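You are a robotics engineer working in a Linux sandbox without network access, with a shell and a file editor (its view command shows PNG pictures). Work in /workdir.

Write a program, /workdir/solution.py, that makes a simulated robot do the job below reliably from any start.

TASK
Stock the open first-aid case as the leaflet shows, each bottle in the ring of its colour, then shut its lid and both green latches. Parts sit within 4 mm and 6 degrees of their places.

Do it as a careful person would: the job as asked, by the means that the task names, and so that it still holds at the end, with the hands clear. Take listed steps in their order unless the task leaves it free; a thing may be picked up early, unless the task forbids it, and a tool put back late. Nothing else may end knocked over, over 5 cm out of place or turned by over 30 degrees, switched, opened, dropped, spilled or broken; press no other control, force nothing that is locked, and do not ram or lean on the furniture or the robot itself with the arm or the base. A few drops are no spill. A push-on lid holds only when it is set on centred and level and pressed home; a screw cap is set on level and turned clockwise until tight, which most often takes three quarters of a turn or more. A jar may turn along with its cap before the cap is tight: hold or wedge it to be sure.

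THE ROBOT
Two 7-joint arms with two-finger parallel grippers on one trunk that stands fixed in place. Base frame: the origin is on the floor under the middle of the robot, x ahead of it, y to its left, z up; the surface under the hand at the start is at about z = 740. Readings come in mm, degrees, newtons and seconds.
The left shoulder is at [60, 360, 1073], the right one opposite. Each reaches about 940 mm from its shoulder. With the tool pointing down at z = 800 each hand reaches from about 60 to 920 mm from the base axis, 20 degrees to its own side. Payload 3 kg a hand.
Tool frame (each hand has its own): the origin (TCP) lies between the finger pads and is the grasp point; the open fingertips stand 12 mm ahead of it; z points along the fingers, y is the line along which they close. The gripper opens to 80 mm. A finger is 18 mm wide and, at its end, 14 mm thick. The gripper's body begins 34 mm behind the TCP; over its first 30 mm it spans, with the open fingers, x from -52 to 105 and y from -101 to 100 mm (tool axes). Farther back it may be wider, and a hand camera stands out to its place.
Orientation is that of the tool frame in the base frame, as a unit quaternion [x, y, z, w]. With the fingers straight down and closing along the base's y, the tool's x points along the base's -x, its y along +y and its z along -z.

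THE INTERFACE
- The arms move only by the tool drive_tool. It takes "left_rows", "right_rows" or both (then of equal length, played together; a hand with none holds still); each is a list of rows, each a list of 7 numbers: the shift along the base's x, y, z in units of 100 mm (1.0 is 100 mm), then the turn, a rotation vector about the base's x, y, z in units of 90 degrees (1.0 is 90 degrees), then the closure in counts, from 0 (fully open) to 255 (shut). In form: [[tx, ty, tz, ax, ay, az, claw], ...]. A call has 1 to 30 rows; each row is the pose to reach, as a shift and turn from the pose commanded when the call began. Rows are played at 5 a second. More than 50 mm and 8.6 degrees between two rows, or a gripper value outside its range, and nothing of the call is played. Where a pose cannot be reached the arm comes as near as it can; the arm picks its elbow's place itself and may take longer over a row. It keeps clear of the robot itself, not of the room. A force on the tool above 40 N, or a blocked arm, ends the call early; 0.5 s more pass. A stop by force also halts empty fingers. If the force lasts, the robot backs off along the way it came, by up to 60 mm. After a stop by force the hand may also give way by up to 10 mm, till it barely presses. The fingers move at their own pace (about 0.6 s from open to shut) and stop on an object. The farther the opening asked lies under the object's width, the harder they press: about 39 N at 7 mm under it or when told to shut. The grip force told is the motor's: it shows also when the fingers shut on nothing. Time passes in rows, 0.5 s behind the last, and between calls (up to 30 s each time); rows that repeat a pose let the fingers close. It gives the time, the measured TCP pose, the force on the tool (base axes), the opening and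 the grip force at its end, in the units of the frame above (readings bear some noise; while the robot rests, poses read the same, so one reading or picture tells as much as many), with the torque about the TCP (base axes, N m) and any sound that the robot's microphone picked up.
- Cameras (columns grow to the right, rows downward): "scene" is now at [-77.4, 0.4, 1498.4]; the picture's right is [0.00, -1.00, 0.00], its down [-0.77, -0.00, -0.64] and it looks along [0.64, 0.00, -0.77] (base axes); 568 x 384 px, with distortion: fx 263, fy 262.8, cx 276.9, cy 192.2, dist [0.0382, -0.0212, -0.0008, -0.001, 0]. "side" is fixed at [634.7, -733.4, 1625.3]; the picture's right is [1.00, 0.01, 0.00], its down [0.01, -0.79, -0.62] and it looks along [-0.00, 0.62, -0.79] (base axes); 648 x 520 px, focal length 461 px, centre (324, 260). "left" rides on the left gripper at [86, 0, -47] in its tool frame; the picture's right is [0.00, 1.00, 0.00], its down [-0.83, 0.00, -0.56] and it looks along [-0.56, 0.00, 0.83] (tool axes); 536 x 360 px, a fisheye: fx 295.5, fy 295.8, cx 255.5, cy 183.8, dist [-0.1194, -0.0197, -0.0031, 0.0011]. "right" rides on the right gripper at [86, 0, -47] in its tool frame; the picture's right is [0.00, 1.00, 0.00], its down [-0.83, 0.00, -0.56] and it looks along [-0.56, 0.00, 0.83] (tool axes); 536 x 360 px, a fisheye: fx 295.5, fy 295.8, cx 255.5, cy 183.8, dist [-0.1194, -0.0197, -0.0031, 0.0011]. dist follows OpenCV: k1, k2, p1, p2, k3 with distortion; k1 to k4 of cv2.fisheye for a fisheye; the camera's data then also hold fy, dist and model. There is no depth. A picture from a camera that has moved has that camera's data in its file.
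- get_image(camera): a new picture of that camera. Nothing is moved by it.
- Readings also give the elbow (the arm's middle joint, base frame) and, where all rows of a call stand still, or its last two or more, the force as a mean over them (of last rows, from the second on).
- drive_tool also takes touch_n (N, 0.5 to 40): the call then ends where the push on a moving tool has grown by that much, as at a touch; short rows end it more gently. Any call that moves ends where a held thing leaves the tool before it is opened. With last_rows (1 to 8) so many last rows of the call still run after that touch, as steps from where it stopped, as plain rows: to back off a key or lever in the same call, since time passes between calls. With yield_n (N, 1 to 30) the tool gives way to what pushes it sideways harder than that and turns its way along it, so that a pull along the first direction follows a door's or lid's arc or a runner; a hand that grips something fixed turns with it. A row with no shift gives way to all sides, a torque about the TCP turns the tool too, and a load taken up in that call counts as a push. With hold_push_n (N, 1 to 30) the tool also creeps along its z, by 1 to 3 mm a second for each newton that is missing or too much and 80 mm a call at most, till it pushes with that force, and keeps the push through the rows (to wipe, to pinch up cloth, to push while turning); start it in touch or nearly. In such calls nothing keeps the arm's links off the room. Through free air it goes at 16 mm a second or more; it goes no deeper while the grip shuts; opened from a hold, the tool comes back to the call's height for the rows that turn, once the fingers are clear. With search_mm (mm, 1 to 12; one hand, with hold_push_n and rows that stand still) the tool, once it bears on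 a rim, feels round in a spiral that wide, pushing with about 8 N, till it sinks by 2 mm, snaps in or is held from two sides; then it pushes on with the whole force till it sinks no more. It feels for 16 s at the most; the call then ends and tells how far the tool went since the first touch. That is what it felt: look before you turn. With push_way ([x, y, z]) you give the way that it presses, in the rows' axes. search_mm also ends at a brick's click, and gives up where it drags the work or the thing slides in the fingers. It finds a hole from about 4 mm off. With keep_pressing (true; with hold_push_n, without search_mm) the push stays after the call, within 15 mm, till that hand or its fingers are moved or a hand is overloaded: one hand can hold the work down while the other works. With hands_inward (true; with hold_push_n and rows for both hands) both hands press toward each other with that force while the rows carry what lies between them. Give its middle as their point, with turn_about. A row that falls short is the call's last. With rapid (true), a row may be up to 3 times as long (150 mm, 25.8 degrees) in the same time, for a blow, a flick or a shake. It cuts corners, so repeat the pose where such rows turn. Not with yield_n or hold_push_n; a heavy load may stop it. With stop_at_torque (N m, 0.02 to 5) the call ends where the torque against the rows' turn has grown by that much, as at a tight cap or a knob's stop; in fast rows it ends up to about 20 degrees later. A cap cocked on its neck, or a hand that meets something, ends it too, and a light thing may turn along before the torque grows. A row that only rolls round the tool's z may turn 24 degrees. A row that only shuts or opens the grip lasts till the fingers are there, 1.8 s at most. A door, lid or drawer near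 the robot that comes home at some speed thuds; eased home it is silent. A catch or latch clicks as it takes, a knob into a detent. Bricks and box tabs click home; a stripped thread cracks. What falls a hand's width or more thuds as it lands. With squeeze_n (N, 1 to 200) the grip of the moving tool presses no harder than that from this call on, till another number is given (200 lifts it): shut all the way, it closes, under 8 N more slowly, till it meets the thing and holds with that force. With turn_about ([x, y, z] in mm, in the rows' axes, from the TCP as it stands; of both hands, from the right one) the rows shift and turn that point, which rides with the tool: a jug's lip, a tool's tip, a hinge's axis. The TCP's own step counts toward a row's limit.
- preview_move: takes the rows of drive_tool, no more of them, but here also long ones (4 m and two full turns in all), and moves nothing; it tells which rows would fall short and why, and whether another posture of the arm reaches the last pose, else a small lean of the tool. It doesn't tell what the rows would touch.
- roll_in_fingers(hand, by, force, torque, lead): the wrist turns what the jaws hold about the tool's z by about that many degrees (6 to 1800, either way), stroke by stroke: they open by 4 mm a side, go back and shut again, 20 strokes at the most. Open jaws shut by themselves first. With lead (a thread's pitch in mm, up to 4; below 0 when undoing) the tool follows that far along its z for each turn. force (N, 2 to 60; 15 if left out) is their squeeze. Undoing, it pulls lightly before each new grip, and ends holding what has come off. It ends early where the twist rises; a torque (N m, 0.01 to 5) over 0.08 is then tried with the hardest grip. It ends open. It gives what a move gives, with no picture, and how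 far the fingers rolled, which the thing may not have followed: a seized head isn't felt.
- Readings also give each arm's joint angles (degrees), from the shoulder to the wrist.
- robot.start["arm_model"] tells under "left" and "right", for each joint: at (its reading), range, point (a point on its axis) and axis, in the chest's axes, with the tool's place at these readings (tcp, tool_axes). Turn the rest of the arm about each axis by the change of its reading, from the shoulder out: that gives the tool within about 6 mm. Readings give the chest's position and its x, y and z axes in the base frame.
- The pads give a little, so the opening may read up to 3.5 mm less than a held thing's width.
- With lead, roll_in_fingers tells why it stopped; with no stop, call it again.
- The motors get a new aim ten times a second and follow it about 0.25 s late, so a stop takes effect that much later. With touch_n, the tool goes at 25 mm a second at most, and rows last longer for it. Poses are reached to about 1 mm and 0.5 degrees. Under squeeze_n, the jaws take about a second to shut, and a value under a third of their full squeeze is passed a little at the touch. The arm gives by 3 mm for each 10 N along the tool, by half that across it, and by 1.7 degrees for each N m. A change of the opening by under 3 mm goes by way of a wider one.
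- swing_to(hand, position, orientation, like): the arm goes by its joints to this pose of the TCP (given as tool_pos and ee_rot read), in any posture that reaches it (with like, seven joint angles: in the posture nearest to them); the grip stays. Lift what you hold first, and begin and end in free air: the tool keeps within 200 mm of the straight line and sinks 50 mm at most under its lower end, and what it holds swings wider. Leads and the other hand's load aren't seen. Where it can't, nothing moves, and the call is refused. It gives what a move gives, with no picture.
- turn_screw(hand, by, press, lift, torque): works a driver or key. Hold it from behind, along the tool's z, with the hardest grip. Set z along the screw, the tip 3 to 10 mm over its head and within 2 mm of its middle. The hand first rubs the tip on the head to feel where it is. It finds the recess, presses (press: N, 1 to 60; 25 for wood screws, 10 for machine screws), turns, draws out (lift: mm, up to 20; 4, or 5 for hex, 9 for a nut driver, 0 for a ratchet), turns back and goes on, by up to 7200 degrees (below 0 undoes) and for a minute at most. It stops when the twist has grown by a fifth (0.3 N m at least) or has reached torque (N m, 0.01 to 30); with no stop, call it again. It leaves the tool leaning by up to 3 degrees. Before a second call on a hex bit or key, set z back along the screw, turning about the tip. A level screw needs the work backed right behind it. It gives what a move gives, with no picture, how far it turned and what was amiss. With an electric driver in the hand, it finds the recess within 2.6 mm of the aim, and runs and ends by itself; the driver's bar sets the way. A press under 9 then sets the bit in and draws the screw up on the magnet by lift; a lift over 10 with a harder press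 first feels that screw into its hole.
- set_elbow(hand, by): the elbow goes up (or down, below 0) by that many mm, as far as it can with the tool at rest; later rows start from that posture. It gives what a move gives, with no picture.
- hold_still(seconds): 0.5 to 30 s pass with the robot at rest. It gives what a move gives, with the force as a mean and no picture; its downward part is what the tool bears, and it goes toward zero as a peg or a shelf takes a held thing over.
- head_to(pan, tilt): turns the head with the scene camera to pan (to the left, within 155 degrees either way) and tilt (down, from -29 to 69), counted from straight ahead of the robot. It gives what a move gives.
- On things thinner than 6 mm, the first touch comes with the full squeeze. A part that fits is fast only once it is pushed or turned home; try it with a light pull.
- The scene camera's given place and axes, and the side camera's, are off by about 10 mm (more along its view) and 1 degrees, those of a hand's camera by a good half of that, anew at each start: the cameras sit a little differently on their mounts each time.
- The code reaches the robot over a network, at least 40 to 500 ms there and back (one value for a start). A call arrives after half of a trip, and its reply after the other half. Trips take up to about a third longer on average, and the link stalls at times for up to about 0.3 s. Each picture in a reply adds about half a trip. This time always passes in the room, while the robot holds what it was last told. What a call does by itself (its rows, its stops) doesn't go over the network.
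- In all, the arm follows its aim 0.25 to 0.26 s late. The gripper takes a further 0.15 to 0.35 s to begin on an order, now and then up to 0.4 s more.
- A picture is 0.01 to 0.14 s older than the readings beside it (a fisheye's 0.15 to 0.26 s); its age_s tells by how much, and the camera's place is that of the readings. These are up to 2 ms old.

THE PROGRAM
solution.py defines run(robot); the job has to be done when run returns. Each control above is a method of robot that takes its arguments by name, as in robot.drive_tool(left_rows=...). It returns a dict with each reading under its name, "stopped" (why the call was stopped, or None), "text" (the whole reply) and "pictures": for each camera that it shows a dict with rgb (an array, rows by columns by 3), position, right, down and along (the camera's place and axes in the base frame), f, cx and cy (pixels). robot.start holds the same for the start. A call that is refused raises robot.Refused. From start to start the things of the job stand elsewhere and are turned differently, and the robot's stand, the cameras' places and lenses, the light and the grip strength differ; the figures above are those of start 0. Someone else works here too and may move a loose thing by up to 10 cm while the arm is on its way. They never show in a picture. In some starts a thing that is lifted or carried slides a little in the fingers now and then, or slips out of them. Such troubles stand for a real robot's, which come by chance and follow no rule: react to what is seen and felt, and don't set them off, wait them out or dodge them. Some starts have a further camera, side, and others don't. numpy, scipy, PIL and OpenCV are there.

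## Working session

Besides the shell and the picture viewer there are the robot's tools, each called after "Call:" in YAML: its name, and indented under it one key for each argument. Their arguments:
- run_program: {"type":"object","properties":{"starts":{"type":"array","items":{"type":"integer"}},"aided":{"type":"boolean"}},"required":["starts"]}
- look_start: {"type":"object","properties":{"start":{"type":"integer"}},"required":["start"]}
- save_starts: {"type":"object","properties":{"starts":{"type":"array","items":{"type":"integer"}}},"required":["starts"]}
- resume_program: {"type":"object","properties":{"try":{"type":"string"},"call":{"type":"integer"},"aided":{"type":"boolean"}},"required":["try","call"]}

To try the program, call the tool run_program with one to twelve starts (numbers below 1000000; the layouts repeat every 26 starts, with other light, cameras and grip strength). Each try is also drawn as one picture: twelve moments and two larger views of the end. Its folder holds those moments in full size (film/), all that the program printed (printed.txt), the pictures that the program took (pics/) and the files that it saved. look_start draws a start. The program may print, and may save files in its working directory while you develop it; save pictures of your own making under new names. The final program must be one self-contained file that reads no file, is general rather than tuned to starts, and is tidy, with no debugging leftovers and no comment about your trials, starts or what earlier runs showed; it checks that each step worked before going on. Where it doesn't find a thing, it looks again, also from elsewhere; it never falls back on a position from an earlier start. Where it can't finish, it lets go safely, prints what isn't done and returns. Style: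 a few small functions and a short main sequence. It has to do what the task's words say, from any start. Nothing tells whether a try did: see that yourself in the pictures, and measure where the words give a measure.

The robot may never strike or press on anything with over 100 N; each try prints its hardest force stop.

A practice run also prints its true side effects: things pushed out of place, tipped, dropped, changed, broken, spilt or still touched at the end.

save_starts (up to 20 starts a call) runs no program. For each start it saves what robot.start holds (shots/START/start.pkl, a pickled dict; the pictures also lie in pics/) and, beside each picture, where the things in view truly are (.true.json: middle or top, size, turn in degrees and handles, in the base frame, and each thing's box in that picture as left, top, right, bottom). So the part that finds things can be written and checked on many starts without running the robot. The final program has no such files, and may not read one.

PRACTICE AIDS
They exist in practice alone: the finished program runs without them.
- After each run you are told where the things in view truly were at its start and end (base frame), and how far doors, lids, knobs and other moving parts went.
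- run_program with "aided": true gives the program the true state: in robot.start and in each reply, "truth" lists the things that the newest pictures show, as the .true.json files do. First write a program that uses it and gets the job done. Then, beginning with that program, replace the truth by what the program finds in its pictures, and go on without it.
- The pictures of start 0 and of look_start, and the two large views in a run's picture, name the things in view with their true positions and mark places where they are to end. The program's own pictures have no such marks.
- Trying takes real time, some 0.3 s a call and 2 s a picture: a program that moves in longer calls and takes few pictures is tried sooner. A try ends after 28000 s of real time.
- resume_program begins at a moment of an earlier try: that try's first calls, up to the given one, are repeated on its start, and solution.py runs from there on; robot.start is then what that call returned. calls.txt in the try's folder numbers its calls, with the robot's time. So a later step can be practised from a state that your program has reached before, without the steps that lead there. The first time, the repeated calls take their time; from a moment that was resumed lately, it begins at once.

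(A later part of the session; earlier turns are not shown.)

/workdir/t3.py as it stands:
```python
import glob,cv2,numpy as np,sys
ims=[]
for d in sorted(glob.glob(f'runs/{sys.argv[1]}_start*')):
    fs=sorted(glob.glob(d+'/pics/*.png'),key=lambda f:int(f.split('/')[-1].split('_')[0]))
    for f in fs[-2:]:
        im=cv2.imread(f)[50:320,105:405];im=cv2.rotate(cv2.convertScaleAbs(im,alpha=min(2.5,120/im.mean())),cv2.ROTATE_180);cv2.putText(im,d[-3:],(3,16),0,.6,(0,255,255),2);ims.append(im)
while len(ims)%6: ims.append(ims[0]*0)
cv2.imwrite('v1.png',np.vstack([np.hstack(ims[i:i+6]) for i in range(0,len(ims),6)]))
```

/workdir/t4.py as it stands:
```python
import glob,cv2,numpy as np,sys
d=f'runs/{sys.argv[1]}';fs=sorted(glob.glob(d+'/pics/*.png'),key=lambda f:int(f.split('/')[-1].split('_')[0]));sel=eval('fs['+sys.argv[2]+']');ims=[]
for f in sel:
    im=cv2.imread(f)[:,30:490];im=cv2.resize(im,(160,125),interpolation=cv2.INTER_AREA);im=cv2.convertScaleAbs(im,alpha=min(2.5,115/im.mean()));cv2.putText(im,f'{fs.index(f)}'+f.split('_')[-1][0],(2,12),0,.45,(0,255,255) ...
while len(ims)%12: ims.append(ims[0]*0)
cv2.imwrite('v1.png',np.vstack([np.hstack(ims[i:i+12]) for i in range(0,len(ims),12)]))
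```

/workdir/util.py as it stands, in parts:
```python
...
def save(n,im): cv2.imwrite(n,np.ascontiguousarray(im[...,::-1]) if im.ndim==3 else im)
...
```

```bash
cd /workdir && cat > chk2.py <<'E'
import numpy as np
D={181:(436,-143,162,dict(low=(486,-156),tall=(404,-131),car=(355,-115))),
179:(687,61,0,dict(low=(635,59),tall=(721,59),carton=(593,59),wipes=(678,59),car=(772,59))),
159:(444,-2,-138,dict(low=(481,35),tall=(417,-23),carton=(513,64),wipes=(448,7),car=(379,-56))),
160:(592,3,83,dict(low=(589,-49),tall=(599,36),carton=(584,-91),wipes=(595,-6),car=(605,87))),
162:(520,56,-179,dict(low=(572,58),tall=(486,57),carton=(610,54),wipes=(525,55),car=(433,55))),
163:(411,86,-179,dict(low=(463,88),tall=(377,88),carton=(506,91),wipes=(419,89),car=(325,86))),
164:(466,134,83,dict(low=(462,82),tall=(473,167),carton=(456,40),wipes=(468,125),car=(480,218))),
165:(437,111,178,dict(low=(489,112),tall=(404,115),carton=(532,111),wipes=(445,112),car=(351,116))),
166:(593,24,-3,dict(low=(542,25),tall=(627,21),carton=(498,27),wipes=(585,23),car=(680,18))),
173:(576,76,-30,dict(low=(529,99),tall=(604,56),carton=(492,121),wipes=(567,81),car=(650,32))),
176:(444,-19,-1,dict(tall=(479,-21),carton=(349,-19),wipes=(435,-22),car=(530,-24)))}
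R={181:[359,-171,350,-60,322,-132,388,-99,502,-163,542,-173,453,-94,452,-93,421,-188,423,-189],
179:[751,110,793,7,799,85,746,33,578,60,619,60,687,8,687,9,687,108,687,108],
159:[429,-79,329,-32,377,-92,382,-19,524,73,495,46,410,38,410,37,477,-36,477,-37],
160:[552,73,659,101,584,117,627,57,580,-105,586,-66,644,-3,643,-4,545,9,546,9],
162:[455,4,410,105,406,28,459,81,629,59,589,58,521,107,520,107,521,7,521,7],
163:[347,35,304,136,299,59,351,112,521,91,481,91,411,137,411,138,414,37,413,37],
164:[426,203,533,232,458,248,502,188,454,26,459,66,518,126,518,126,420,140,419,140],
165:[370,64,332,167,324,91,380,140,505,112,545,109,438,163,438,164,435,64,435,64],
166:[661,71,699,-34,708,43,651,-6,486,27,525,25,592,-28,592,-28,597,71,597,71],
173:[658,86,643,-23,687,41,614,22,479,128,515,109,550,30,549,31,599,117,598,117],
176:[510,28,551,-74,558,1,503,-49,377,-20,336,-18,444,-71,444,-71,446,28,446,28]}
S=dict(low=-52,tall=34,carton=-95,wipes=-9,car=86.2)
T=[[64.9+51j],[107.5-51j],[112.9+26j],[59.5-26j],[-69.5,-109.5],[-69.5,-109.5],[-.5-50j],[-.5-50j],[-.5+50j],[-.5+50j]]
for s,(x,y,a,d) in D.items():
    f=lambda p,q:(complex(p-x,q-y))*np.exp(-1j*np.radians(a))+2.5j
    print(s,{k:round(abs(f(*v)-S[k]),1).item() for k,v in d.items()},'rest',[round(min(abs(f(*R[s][2*i:2*i+2])-t) for t in T[i]),1).item() for i in range(10)])
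E
python chk2.py; python t3.py 045; cp v1.png v4.png; python t4.py 045_start162 18:78; cp v1.png v3.png; python t4.py 045_start161 18:54; python -c "
import cv2,numpy as np;cv2.imwrite('v1.png',np.vstack([cv2.imread('v3.png'),cv2.imread('v1.png')]))"
```

```text
181 {'low': 0.7, 'tall': 1.0, 'car': 1.0} rest [2.0, 1.1, 1.7, 1.5, 1.3, 1.8, 0.8, 0.7, 0.9, 1.4]
179 {'low': 0.5, 'tall': 0.5, 'carton': 1.1, 'wipes': 0.5, 'car': 1.3} rest [1.0, 1.6, 1.0, 0.7, 1.6, 2.1, 0.7, 0.7, 0.7, 0.7]
159 {'low': 0.3, 'tall': 0.1, 'carton': 0.6, 'wipes': 1.5, 'car': 2.0} rest [2.6, 2.3, 3.2, 2.1, 0.3, 1.1, 1.0, 0.8, 1.3, 0.8]
160 {'low': 0.9, 'tall': 0.6, 'carton': 1.2, 'wipes': 1.6, 'car': 1.3} rest [0.4, 2.3, 1.8, 1.7, 1.5, 0.3, 0.9, 1.1, 0.7, 1.4]
162 {'low': 1.4, 'tall': 0.9, 'carton': 7.9, 'wipes': 5.4, 'car': 2.1} rest [2.6, 3.1, 3.0, 2.7, 1.5, 1.8, 2.1, 1.6, 1.6, 1.6]
163 {'low': 1.4, 'tall': 0.1, 'carton': 0.8, 'wipes': 1.0, 'car': 1.0} rest [1.4, 2.1, 1.6, 1.5, 0.8, 1.4, 1.6, 0.7, 2.3, 1.7]
164 {'low': 0.2, 'tall': 0.6, 'carton': 1.1, 'wipes': 0.7, 'car': 1.6} rest [1.3, 2.3, 1.8, 1.6, 1.5, 1.6, 1.1, 1.1, 1.4, 0.7]
165 {'low': 0.3, 'tall': 0.9, 'carton': 0.8, 'wipes': 1.6, 'car': 0.5} rest [0.9, 1.3, 0.8, 2.1, 1.8, 1.7, 1.4, 1.4, 1.0, 1.0]
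166 {'low': 1.3, 'tall': 1.3, 'carton': 0.5, 'wipes': 1.5, 'car': 1.5} rest [2.1, 1.8, 1.8, 1.6, 2.5, 1.5, 2.3, 2.3, 2.1, 2.1]
173 {'low': 1.1, 'tall': 0.9, 'carton': 0.6, 'wipes': 2.7, 'car': 1.4} rest [1.6, 1.3, 1.8, 0.8, 1.1, 0.6, 1.0, 0.4, 0.5, 1.4]
176 {'tall': 1.5, 'carton': 0.8, 'wipes': 0.7, 'car': 1.0} rest [0.4, 0.6, 1.7, 0.5, 2.5, 2.2, 1.5, 1.5, 1.7, 1.7]
```

View /workdir/v1.png

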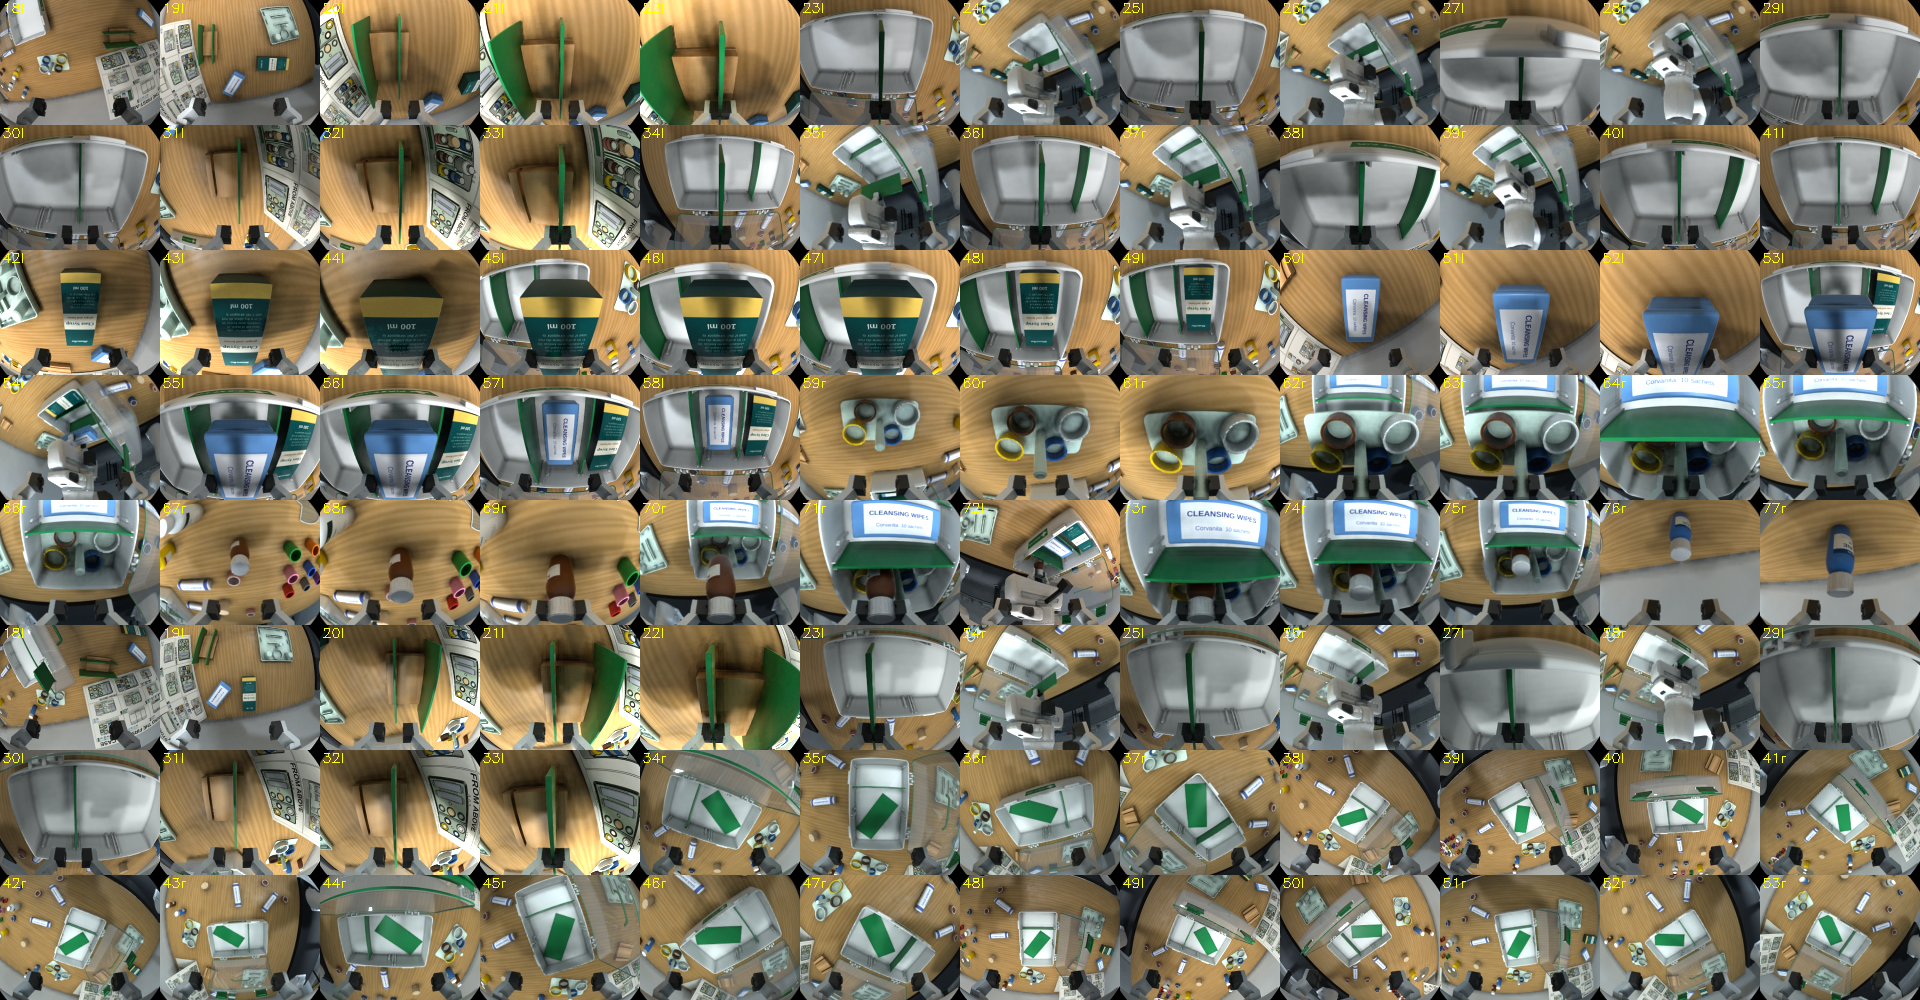

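View /workdir/runs/045_start162/film.png

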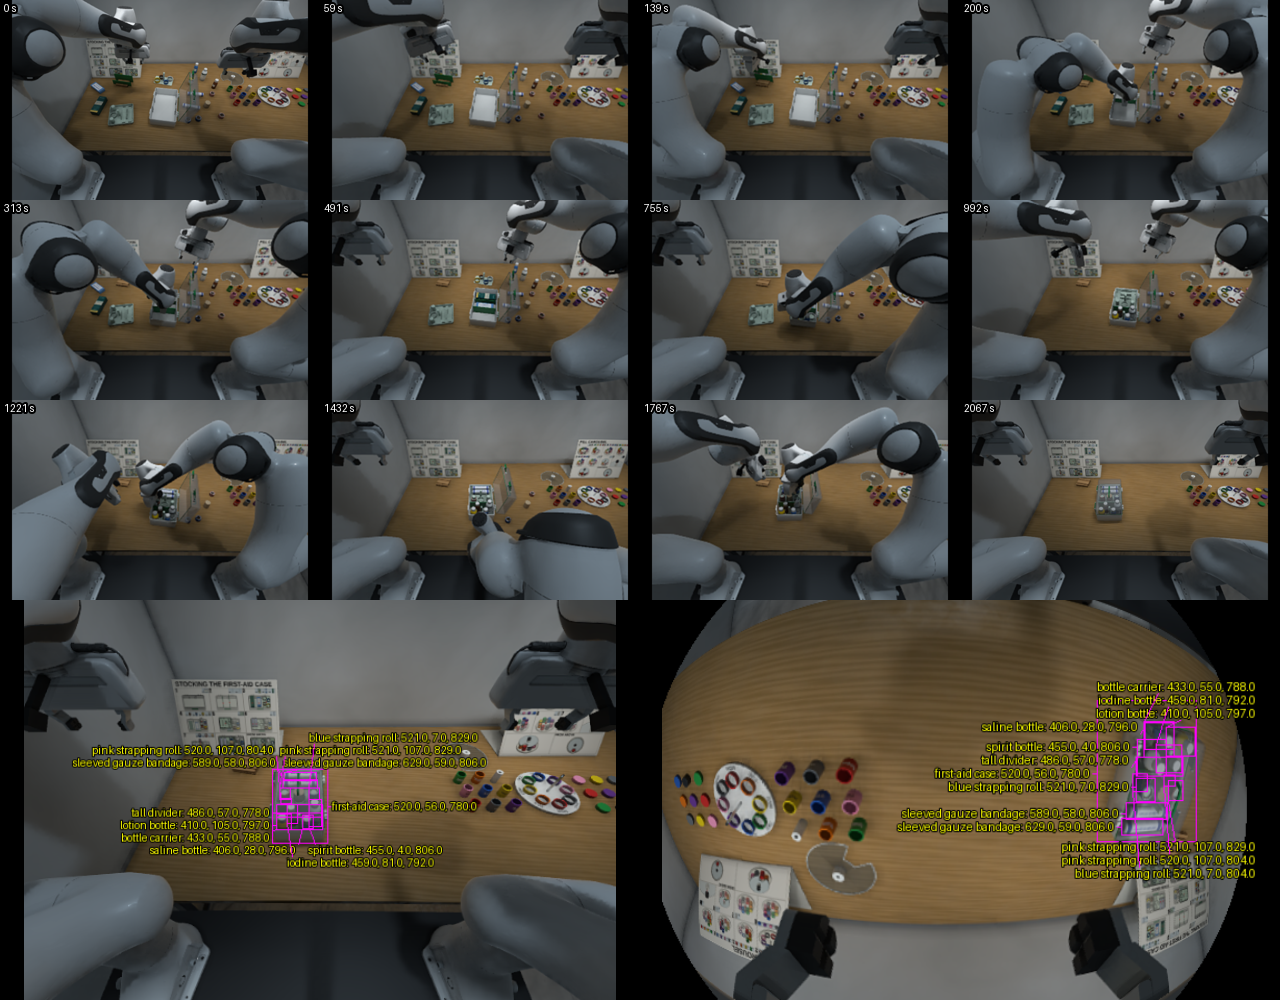

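```bash
cd /workdir; cmp solution.py tidy_045.py && echo same; nproc; cat chk2.py | head -60
```

```text
same
2
import numpy as np
D={181:(436,-143,162,dict(low=(486,-156),tall=(404,-131),car=(355,-115))),
179:(687,61,0,dict(low=(635,59),tall=(721,59),carton=(593,59),wipes=(678,59),car=(772,59))),
159:(444,-2,-138,dict(low=(481,35),tall=(417,-23),carton=(513,64),wipes=(448,7),car=(379,-56))),
160:(592,3,83,dict(low=(589,-49),tall=(599,36),carton=(584,-91),wipes=(595,-6),car=(605,87))),
162:(520,56,-179,dict(low=(572,58),tall=(486,57),carton=(610,54),wipes=(525,55),car=(433,55))),
163:(411,86,-179,dict(low=(463,88),tall=(377,88),carton=(506,91),wipes=(419,89),car=(325,86))),
164:(466,134,83,dict(low=(462,82),tall=(473,167),carton=(456,40),wipes=(468,125),car=(480,218))),
165:(437,111,178,dict(low=(489,112),tall=(404,115),carton=(532,111),wipes=(445,112),car=(351,116))),
166:(593,24,-3,dict(low=(542,25),tall=(627,21),carton=(498,27),wipes=(585,23),car=(680,18))),
173:(576,76,-30,dict(low=(529,99),tall=(604,56),carton=(492,121),wipes=(567,81),car=(650,32))),
176:(444,-19,-1,dict(tall=(479,-21),carton=(349,-19),wipes=(435,-22),car=(530,-24)))}
R={181:[359,-171,350,-60,322,-132,388,-99,502,-163,542,-173,453,-94,452,-93,421,-188,423,-189],
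179:[751,110,793,7,799,85,746,33,578,60,619,60,687,8,687,9,687,108,687,108],
159:[429,-79,329,-32,377,-92,382,-19,524,73,495,46,410,38,410,37,477,-36,477,-37],
160:[552,73,659,101,584,117,627,57,580,-105,586,-66,644,-3,643,-4,545,9,546,9],
162:[455,4,410,105,406,28,459,81,629,59,589,58,521,107,520,107,521,7,521,7],
163:[347,35,304,136,299,59,351,112,521,91,481,91,411,137,411,138,414,37,413,37],
164:[426,203,533,232,458,248,502,188,454,26,459,66,518,126,518,126,420,140,419,140],
165:[370,64,332,167,324,91,380,140,505,112,545,109,438,163,438,164,435,64,435,64],
166:[661,71,699,-34,708,43,651,-6,486,27,525,25,592,-28,592,-28,597,71,597,71],
173:[658,86,643,-23,687,41,614,22,479,128,515,109,550,30,549,31,599,117,598,117],
176:[510,28,551,-74,558,1,503,-49,377,-20,336,-18,444,-71,444,-71,446,28,446,28]}
S=dict(low=-52,tall=34,carton=-95,wipes=-9,car=86.2)
T=[[64.9+51j],[107.5-51j],[112.9+26j],[59.5-26j],[-69.5,-109.5],[-69.5,-109.5],[-.5-50j],[-.5-50j],[-.5+50j],[-.5+50j]]
for s,(x,y,a,d) in D.items():
    f=lambda p,q:(complex(p-x,q-y))*np.exp(-1j*np.radians(a))+2.5j
    print(s,{k:round(abs(f(*v)-S[k]),1).item() for k,v in d.items()},'rest',[round(min(abs(f(*R[s][2*i:2*i+2])-t) for t in T[i]),1).item() for i in range(10)])
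```

Call:
run_program:
  starts: [167,168,169,170]

```text
start 167: the program ran to its end; ended at 2354 s after 1083 calls; force stops 0; side effects: none; picture: runs/046_start167/film.png
truly, at the start (base frame, mm): first-aid case middle [593.0, 46.0, 780.0], turned -100.0 degrees; low divider middle [694.0, 320.0, 767.0], turned -70.0 degrees; tall divider middle [741.0, 337.0, 780.0], turned -70.0 degrees; chest syrup carton middle [405.0, 478.0, 760.0], turned 1.0 degrees; blue wipes pack middle [688.0, 504.0, 754.0], turned -30.0 degrees; spirit bottle middle [624.0, -148.0, 798.0], turned -89.0 degrees; lotion bottle middle [581.0, -385.0, 789.0], turned -103.0 degrees; saline bottle middle [693.0, -212.0, 788.0], turned -86.0 degrees; iodine bottle middle [919.0, -225.0, 784.0], turned -33.0 degrees; bottle carrier middle [849.0, -106.0, 784.0], turned -72.0 degrees; sleeved gauze bandage middle [503.0, -225.0, 754.0], turned 164.0 degrees; sleeved gauze bandage middle [571.0, -195.0, 754.0], turned -180.0 degrees; pink strapping roll middle [355.0, -276.0, 752.0], turned -173.0 degrees; pink strapping roll middle [809.0, -325.0, 752.0], turned 139.0 degrees; blue strapping roll middle [740.0, -310.0, 752.0], turned -144.0 degrees; blue strapping roll middle [432.0, -93.0, 752.0], turned -53.0 degrees
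truly, at the end (base frame, mm): first-aid case middle [593.0, 46.0, 780.0], turned -59.0 degrees; low divider middle [565.0, 90.0, 765.0], turned 31.0 degrees; tall divider middle [609.0, 15.0, 778.0], turned -149.0 degrees; chest syrup carton middle [543.0, 126.0, 764.0], turned -59.0 degrees; blue wipes pack middle [587.0, 53.0, 758.0], turned -60.0 degrees; spirit bottle middle [668.0, 16.0, 806.0], turned 170.0 degrees; lotion bottle middle [601.0, -72.0, 797.0], turned -103.0 degrees; saline bottle middle [671.0, -38.0, 796.0], turned -57.0 degrees; iodine bottle middle [599.0, -18.0, 792.0], turned 87.0 degrees; bottle carrier middle [635.0, -28.0, 788.0], turned -60.0 degrees; sleeved gauze bandage middle [557.0, 103.0, 806.0], turned -59.0 degrees; sleeved gauze bandage middle [537.0, 139.0, 806.0], turned -59.0 degrees; pink strapping roll middle [549.0, 19.0, 829.0], turned 143.0 degrees; pink strapping roll middle [550.0, 19.0, 804.0], turned -145.0 degrees; blue strapping roll middle [634.0, 70.0, 829.0], turned -129.0 degrees; blue strapping roll middle [635.0, 70.0, 804.0], turned -22.0 degrees
The case is stocked and latched.

start 168: the program ran to its end; ended at 1602 s after 881 calls; force stops 0; side effects: none; picture: runs/046_start168/film.png
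truly, at the start (base frame, mm): first-aid case middle [400.0, -52.0, 780.0], turned 7.0 degrees; low divider middle [698.0, 100.0, 767.0], turned -102.0 degrees; tall divider middle [746.0, 90.0, 780.0], turned -102.0 degrees; chest syrup carton middle [484.0, 362.0, 760.0], turned -73.0 degrees; blue wipes pack middle [653.0, 442.0, 754.0], turned -100.0 degrees; spirit bottle middle [905.0, -405.0, 798.0], turned -159.0 degrees; lotion bottle middle [664.0, -430.0, 789.0], turned -168.0 degrees; saline bottle middle [580.0, -180.0, 788.0], turned 177.0 degrees; iodine bottle middle [761.0, -430.0, 784.0], turned 175.0 degrees; bottle carrier middle [770.0, -151.0, 784.0], turned 81.0 degrees; sleeved gauze bandage middle [437.0, -253.0, 754.0], turned -167.0 degrees; sleeved gauze bandage middle [503.0, -333.0, 754.0], turned 180.0 degrees; pink strapping roll middle [376.0, -429.0, 752.0], turned -94.0 degrees; pink strapping roll middle [610.0, -312.0, 752.0], turned -99.0 degrees; blue strapping roll middle [635.0, -40.0, 752.0], turned 168.0 degrees; blue strapping roll middle [673.0, -266.0, 752.0], turned 122.0 degrees
truly, at the end (base frame, mm): first-aid case middle [400.0, -55.0, 780.0], turned 7.0 degrees; low divider middle [349.0, -63.0, 765.0], turned 97.0 degrees; tall divider middle [434.0, -52.0, 778.0], turned -83.0 degrees; chest syrup carton middle [307.0, -68.0, 764.0], turned -173.0 degrees; blue wipes pack middle [392.0, -59.0, 758.0], turned -171.0 degrees; spirit bottle middle [458.0, 1.0, 806.0], turned -62.0 degrees; lotion bottle middle [513.0, -96.0, 797.0], turned -86.0 degrees; saline bottle middle [509.0, -19.0, 796.0], turned -131.0 degrees; iodine bottle middle [462.0, -76.0, 792.0], turned -133.0 degrees; bottle carrier middle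 [485.0, -47.0, 788.0], turned 7.0 degrees; sleeved gauze bandage middle [333.0, -66.0, 806.0], turned -173.0 degrees; sleeved gauze bandage middle [293.0, -70.0, 806.0], turned -173.0 degrees; pink strapping roll middle [407.0, -108.0, 804.0], turned -41.0 degrees; pink strapping roll middle [407.0, -107.0, 829.0], turned 74.0 degrees; blue strapping roll middle [395.0, -8.0, 804.0], turned 145.0 degrees; blue strapping roll middle [395.0, -8.0, 829.0], turned -141.0 degrees
The case is stocked and latched.

start 169: the program ran to its end; ended at 1802 s after 862 calls; force stops 0; side effects: none; picture: runs/046_start169/film.png
truly, at the start (base frame, mm): first-aid case middle [417.0, -21.0, 780.0], turned 160.0 degrees; low divider middle [667.0, 240.0, 767.0], turned -95.0 degrees; tall divider middle [717.0, 236.0, 780.0], turned -95.0 degrees; chest syrup carton middle [562.0, 432.0, 760.0], turned -53.0 degrees; blue wipes pack middle [733.0, 447.0, 754.0], turned 163.0 degrees; spirit bottle middle [837.0, -521.0, 798.0], turned -41.0 degrees; lotion bottle middle [651.0, -493.0, 789.0], turned 13.0 degrees; saline bottle middle [695.0, -312.0, 788.0], turned -24.0 degrees; iodine bottle middle [381.0, -353.0, 784.0], turned 180.0 degrees; bottle carrier middle [731.0, -43.0, 784.0], turned -89.0 degrees; sleeved gauze bandage middle [523.0, -287.0, 754.0], turned -179.0 degrees; sleeved gauze bandage middle [604.0, -330.0, 754.0], turned -156.0 degrees; pink strapping roll middle [422.0, -225.0, 752.0], turned 51.0 degrees; pink strapping roll middle [761.0, -272.0, 752.0], turned -85.0 degrees; blue strapping roll middle [661.0, -230.0, 752.0], turned 173.0 degrees; blue strapping roll middle [763.0, -539.0, 752.0], turned 7.0 degrees
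truly, at the end (base frame, mm): first-aid case middle [420.0, -19.0, 780.0], turned 160.0 degrees; low divider middle [470.0, -35.0, 765.0], turned 71.0 degrees; tall divider middle [389.0, -6.0, 778.0], turned -110.0 degrees; chest syrup carton middle [511.0, -49.0, 764.0], turned 161.0 degrees; blue wipes pack middle [430.0, -19.0, 758.0], turned -20.0 degrees; spirit bottle middle [343.0, -44.0, 806.0], turned -152.0 degrees; lotion bottle middle [339.0, 67.0, 797.0], turned 53.0 degrees; saline bottle middle [307.0, -3.0, 796.0], turned 62.0 degrees; iodine bottle middle [375.0, 27.0, 792.0], turned -171.0 degrees; bottle carrier middle [341.0, 12.0, 788.0], turned 160.0 degrees; sleeved gauze bandage middle [523.0, -54.0, 806.0], turned 160.0 degrees; sleeved gauze bandage middle [485.0, -40.0, 806.0], turned -19.0 degrees; pink strapping roll middle [437.0, 29.0, 829.0], turned -163.0 degrees; pink strapping roll middle [438.0, 30.0, 804.0], turned -30.0 degrees; blue strapping roll middle [404.0, -64.0, 829.0], turned -146.0 degrees; blue strapping roll middle [404.0, -64.0, 804.0], turned 62.0 degrees
The case is stocked and latched.

start 170: the program ran to its end; ended at 2152 s after 1221 calls; force stops 0; side effects: none; picture: runs/046_start170/film.png
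truly, at the start (base frame, mm): first-aid case middle [672.0, -56.0, 780.0], turned 69.0 degrees; low divider middle [687.0, 222.0, 767.0], turned -87.0 degrees; tall divider middle [737.0, 225.0, 780.0], turned -87.0 degrees; chest syrup carton middle [520.0, 409.0, 760.0], turned 155.0 degrees; blue wipes pack middle [735.0, 389.0, 754.0], turned -18.0 degrees; spirit bottle middle [530.0, -419.0, 798.0], turned -42.0 degrees; lotion bottle middle [765.0, -470.0, 789.0], turned -36.0 degrees; saline bottle middle [527.0, -506.0, 788.0], turned 85.0 degrees; iodine bottle middle [366.0, -536.0, 784.0], turned 11.0 degrees; bottle carrier middle [807.0, -331.0, 784.0], turned -177.0 degrees; sleeved gauze bandage middle [467.0, -326.0, 754.0], turned 178.0 degrees; sleeved gauze bandage middle [536.0, -309.0, 754.0], turned 178.0 degrees; pink strapping roll middle [405.0, -144.0, 752.0], turned -156.0 degrees; pink strapping roll middle [691.0, -274.0, 752.0], turned -110.0 degrees; blue strapping roll middle [620.0, -348.0, 752.0], turned 24.0 degrees; blue strapping roll middle [298.0, -396.0, 752.0], turned -170.0 degrees
truly, at the end (base frame, mm): first-aid case middle [639.0, -59.0, 780.0], turned 68.0 degrees; low divider middle [623.0, -108.0, 765.0], turned -22.0 degrees; tall divider middle [653.0, -28.0, 778.0], turned 158.0 degrees; chest syrup carton middle [608.0, -148.0, 764.0], turned -112.0 degrees; blue wipes pack middle [638.0, -68.0, 758.0], turned 68.0 degrees; spirit bottle middle [617.0, 18.0, 806.0], turned 161.0 degrees; lotion bottle middle [728.0, 20.0, 797.0], turned 53.0 degrees; saline bottle middle [658.0, 54.0, 796.0], turned -87.0 degrees; iodine bottle middle [687.0, -15.0, 792.0], turned -56.0 degrees; bottle carrier middle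 [672.0, 20.0, 788.0], turned 68.0 degrees; sleeved gauze bandage middle [601.0, -159.0, 806.0], turned 68.0 degrees; sleeved gauze bandage middle [616.0, -123.0, 806.0], turned 69.0 degrees; pink strapping roll middle [688.0, -77.0, 804.0], turned -58.0 degrees; pink strapping roll middle [688.0, -77.0, 829.0], turned -102.0 degrees; blue strapping roll middle [596.0, -41.0, 829.0], turned 54.0 degrees; blue strapping roll middle [595.0, -40.0, 804.0], turned -122.0 degrees
The case is stocked and latched.
```

```bash
cd /workdir; cmp solution.py tidy_045.py && echo same; cat > chk3.py <<'E'
import numpy as np
D={167:(593,46,-59,dict(low=(565,90),tall=(609,15),carton=(543,126),wipes=(587,53),car=(635,-28))),
168:(400,-55,7,dict(low=(349,-63),tall=(434,-52),carton=(307,-68),wipes=(392,-59),car=(485,-47))),
169:(420,-19,160,dict(low=(470,-35),tall=(389,-6),carton=(511,-49),wipes=(430,-19),car=(341,12))),
170:(639,-59,68,dict(low=(623,-108),tall=(653,-28),carton=(608,-148),wipes=(638,-68),car=(672,20)))}
R={167:[668,16,601,-72,671,-38,599,-18,557,103,537,139,549,19,550,19,634,70,635,70],
168:[458,1,513,-96,509,-19,462,-76,333,-66,293,-70,407,-108,407,-107,395,-8,395,-8],
169:[343,-44,339,67,307,-3,375,27,523,-54,485,-40,437,29,438,30,404,-64,404,-64],
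170:[617,18,728,20,658,54,687,-15,601,-159,616,-123,688,-77,688,-77,596,-41,595,-40]}
E
sed -n '/^S=dict/,$p' chk2.py >> chk3.py; python chk3.py
python - <<'E'
from PIL import Image
ims=[Image.open(f'/workdir/runs/046_start{s}/film.png').convert('RGB') for s in (167,168,169,170)]
ims+=[Image.open(f'/workdir/runs/045_start{s}/film.png').convert('RGB') for s in (163,164,165,166,173,176)]
print([i.size for i in ims])
c=[i.crop((0,int(i.height*.58),i.width,i.height)) for i in ims]
c=[i.resize((960,int(i.height*960/i.width))) for i in c]
h=max(i.height for i in c)
o=Image.new('RGB',(1920,h*5))
for k,i in enumerate(c): o.paste(i,(k%2*960,k//2*h))
o.save('/workdir/v5.png')
E
```

```text
same
167 {'low': 1.2, 'tall': 0.8, 'carton': 1.1, 'wipes': 1.0, 'car': 1.2} rest [0.7, 2.3, 0.7, 1.7, 2.3, 2.6, 1.3, 2.3, 1.0, 1.8]
168 {'low': 0.9, 'tall': 1.3, 'carton': 1.4, 'wipes': 0.8, 'car': 0.9} rest [0.5, 1.0, 1.1, 0.5, 1.7, 1.6, 1.4, 1.1, 1.3, 1.3]
169 {'low': 0.6, 'tall': 1.0, 'carton': 0.9, 'wipes': 1.0, 'car': 1.4} rest [1.7, 2.0, 1.2, 1.6, 0.8, 1.2, 1.8, 0.5, 0.3, 0.3]
170 {'low': 1.2, 'tall': 1.1, 'carton': 2.3, 'wipes': 0.3, 'car': 1.6} rest [1.9, 1.1, 1.6, 0.9, 2.6, 1.6, 2.2, 2.2, 1.4, 1.7]
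[(1280, 1000), (1280, 1000), (1280, 1000), (1280, 1000), (1280, 1000), (1280, 1000), (1280, 1000), (1280, 1000), (1280, 1000), (1280, 1000)]
```

View /workdir/v5.png

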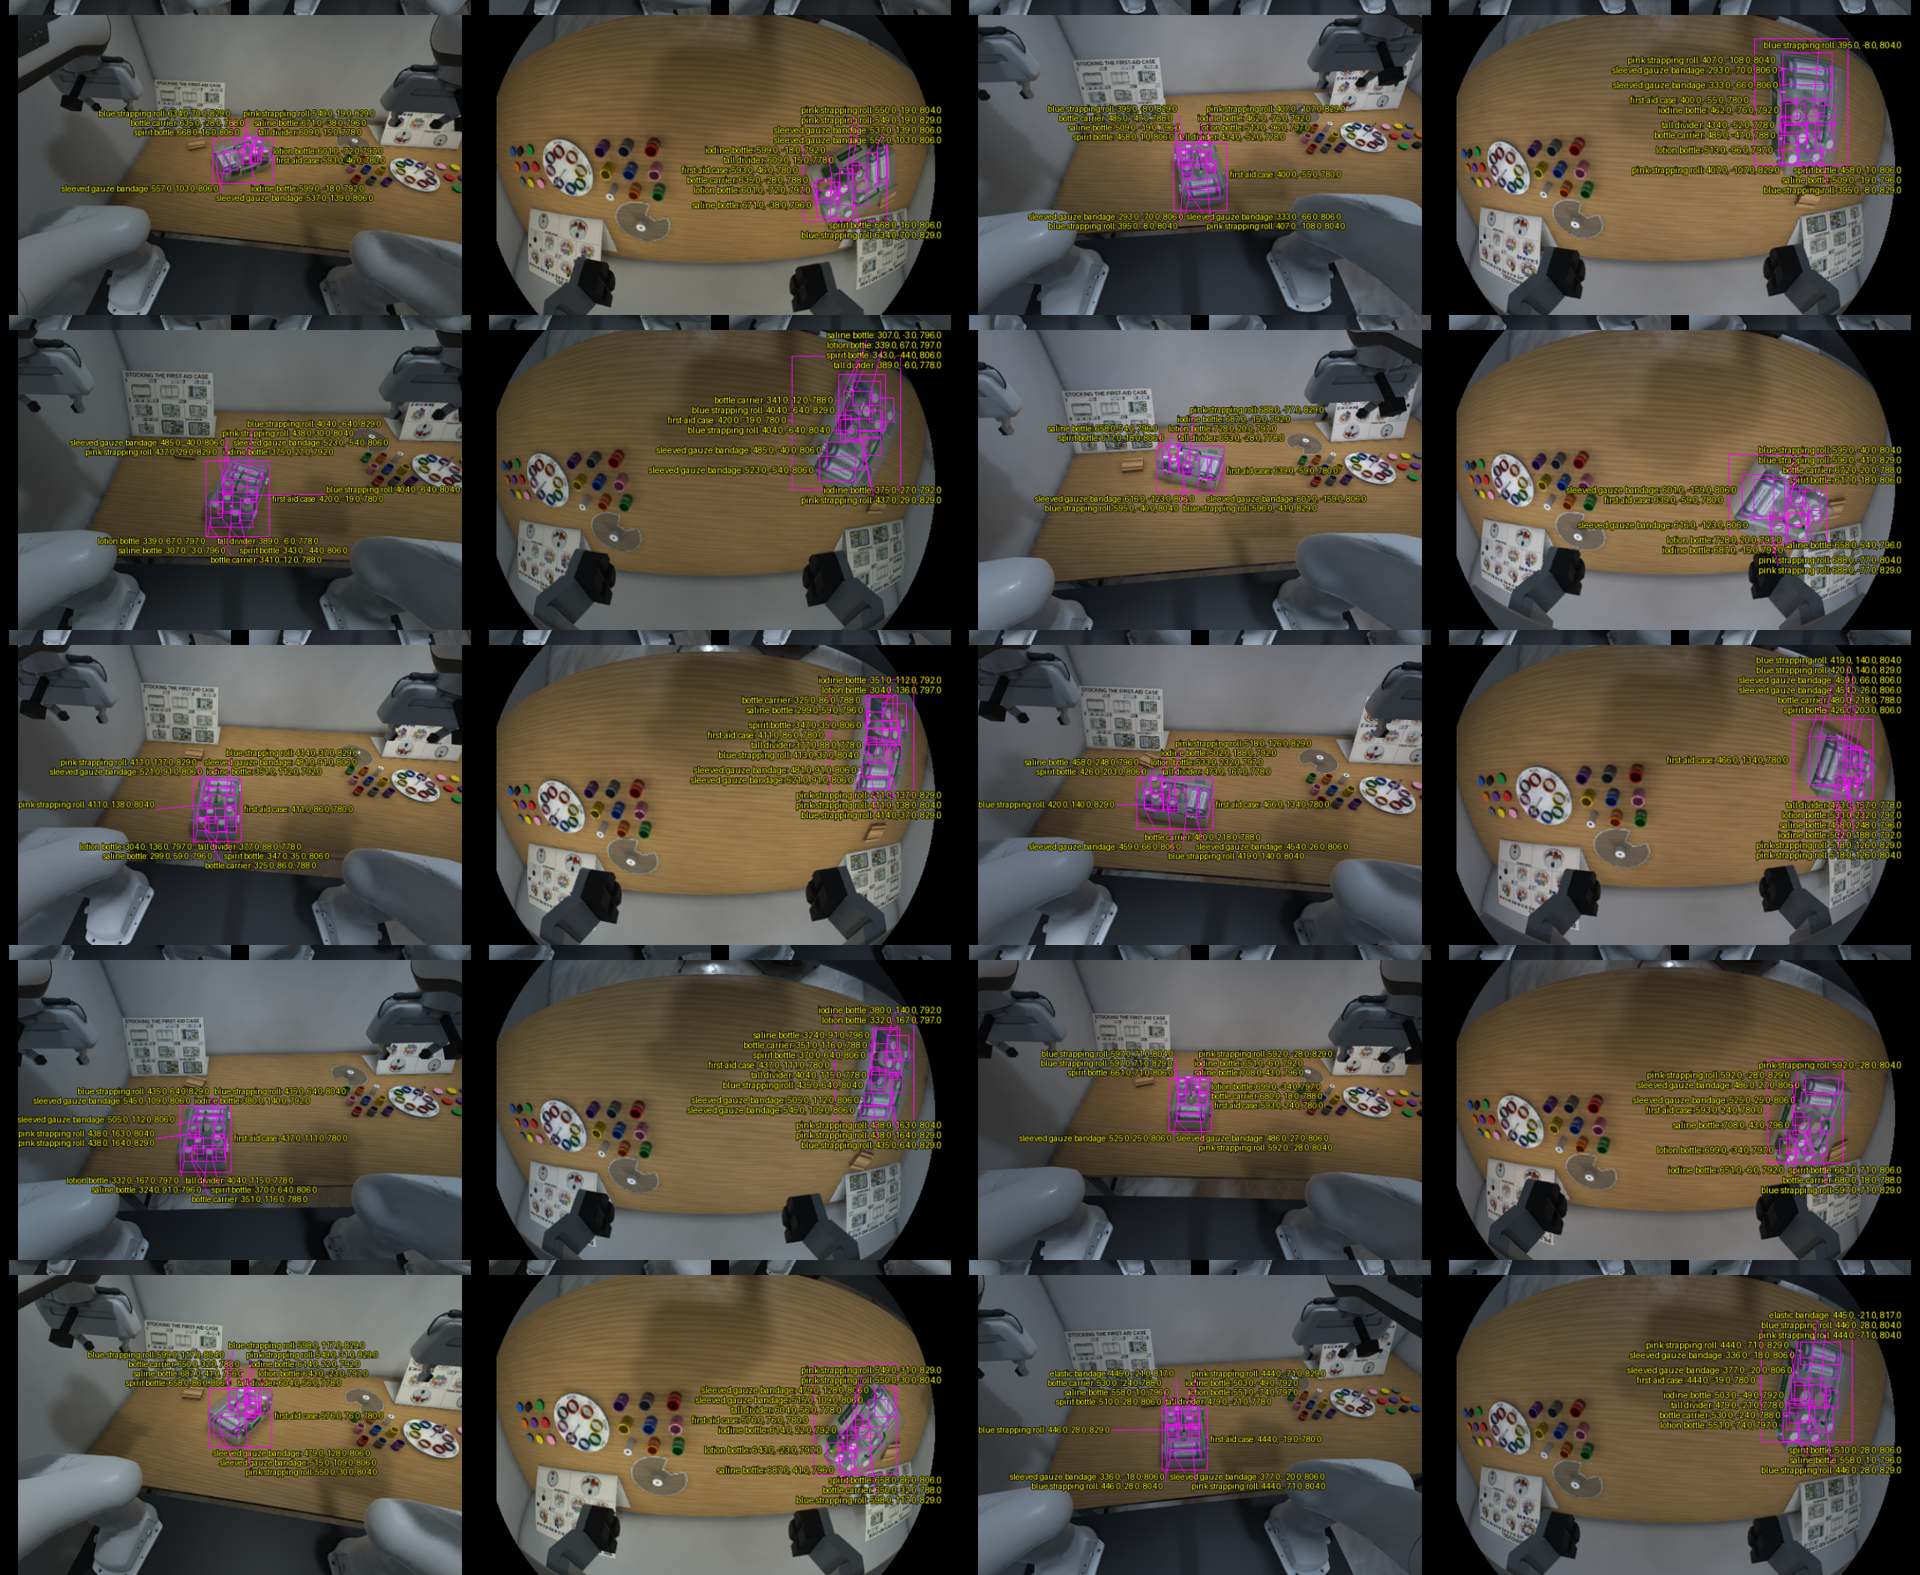

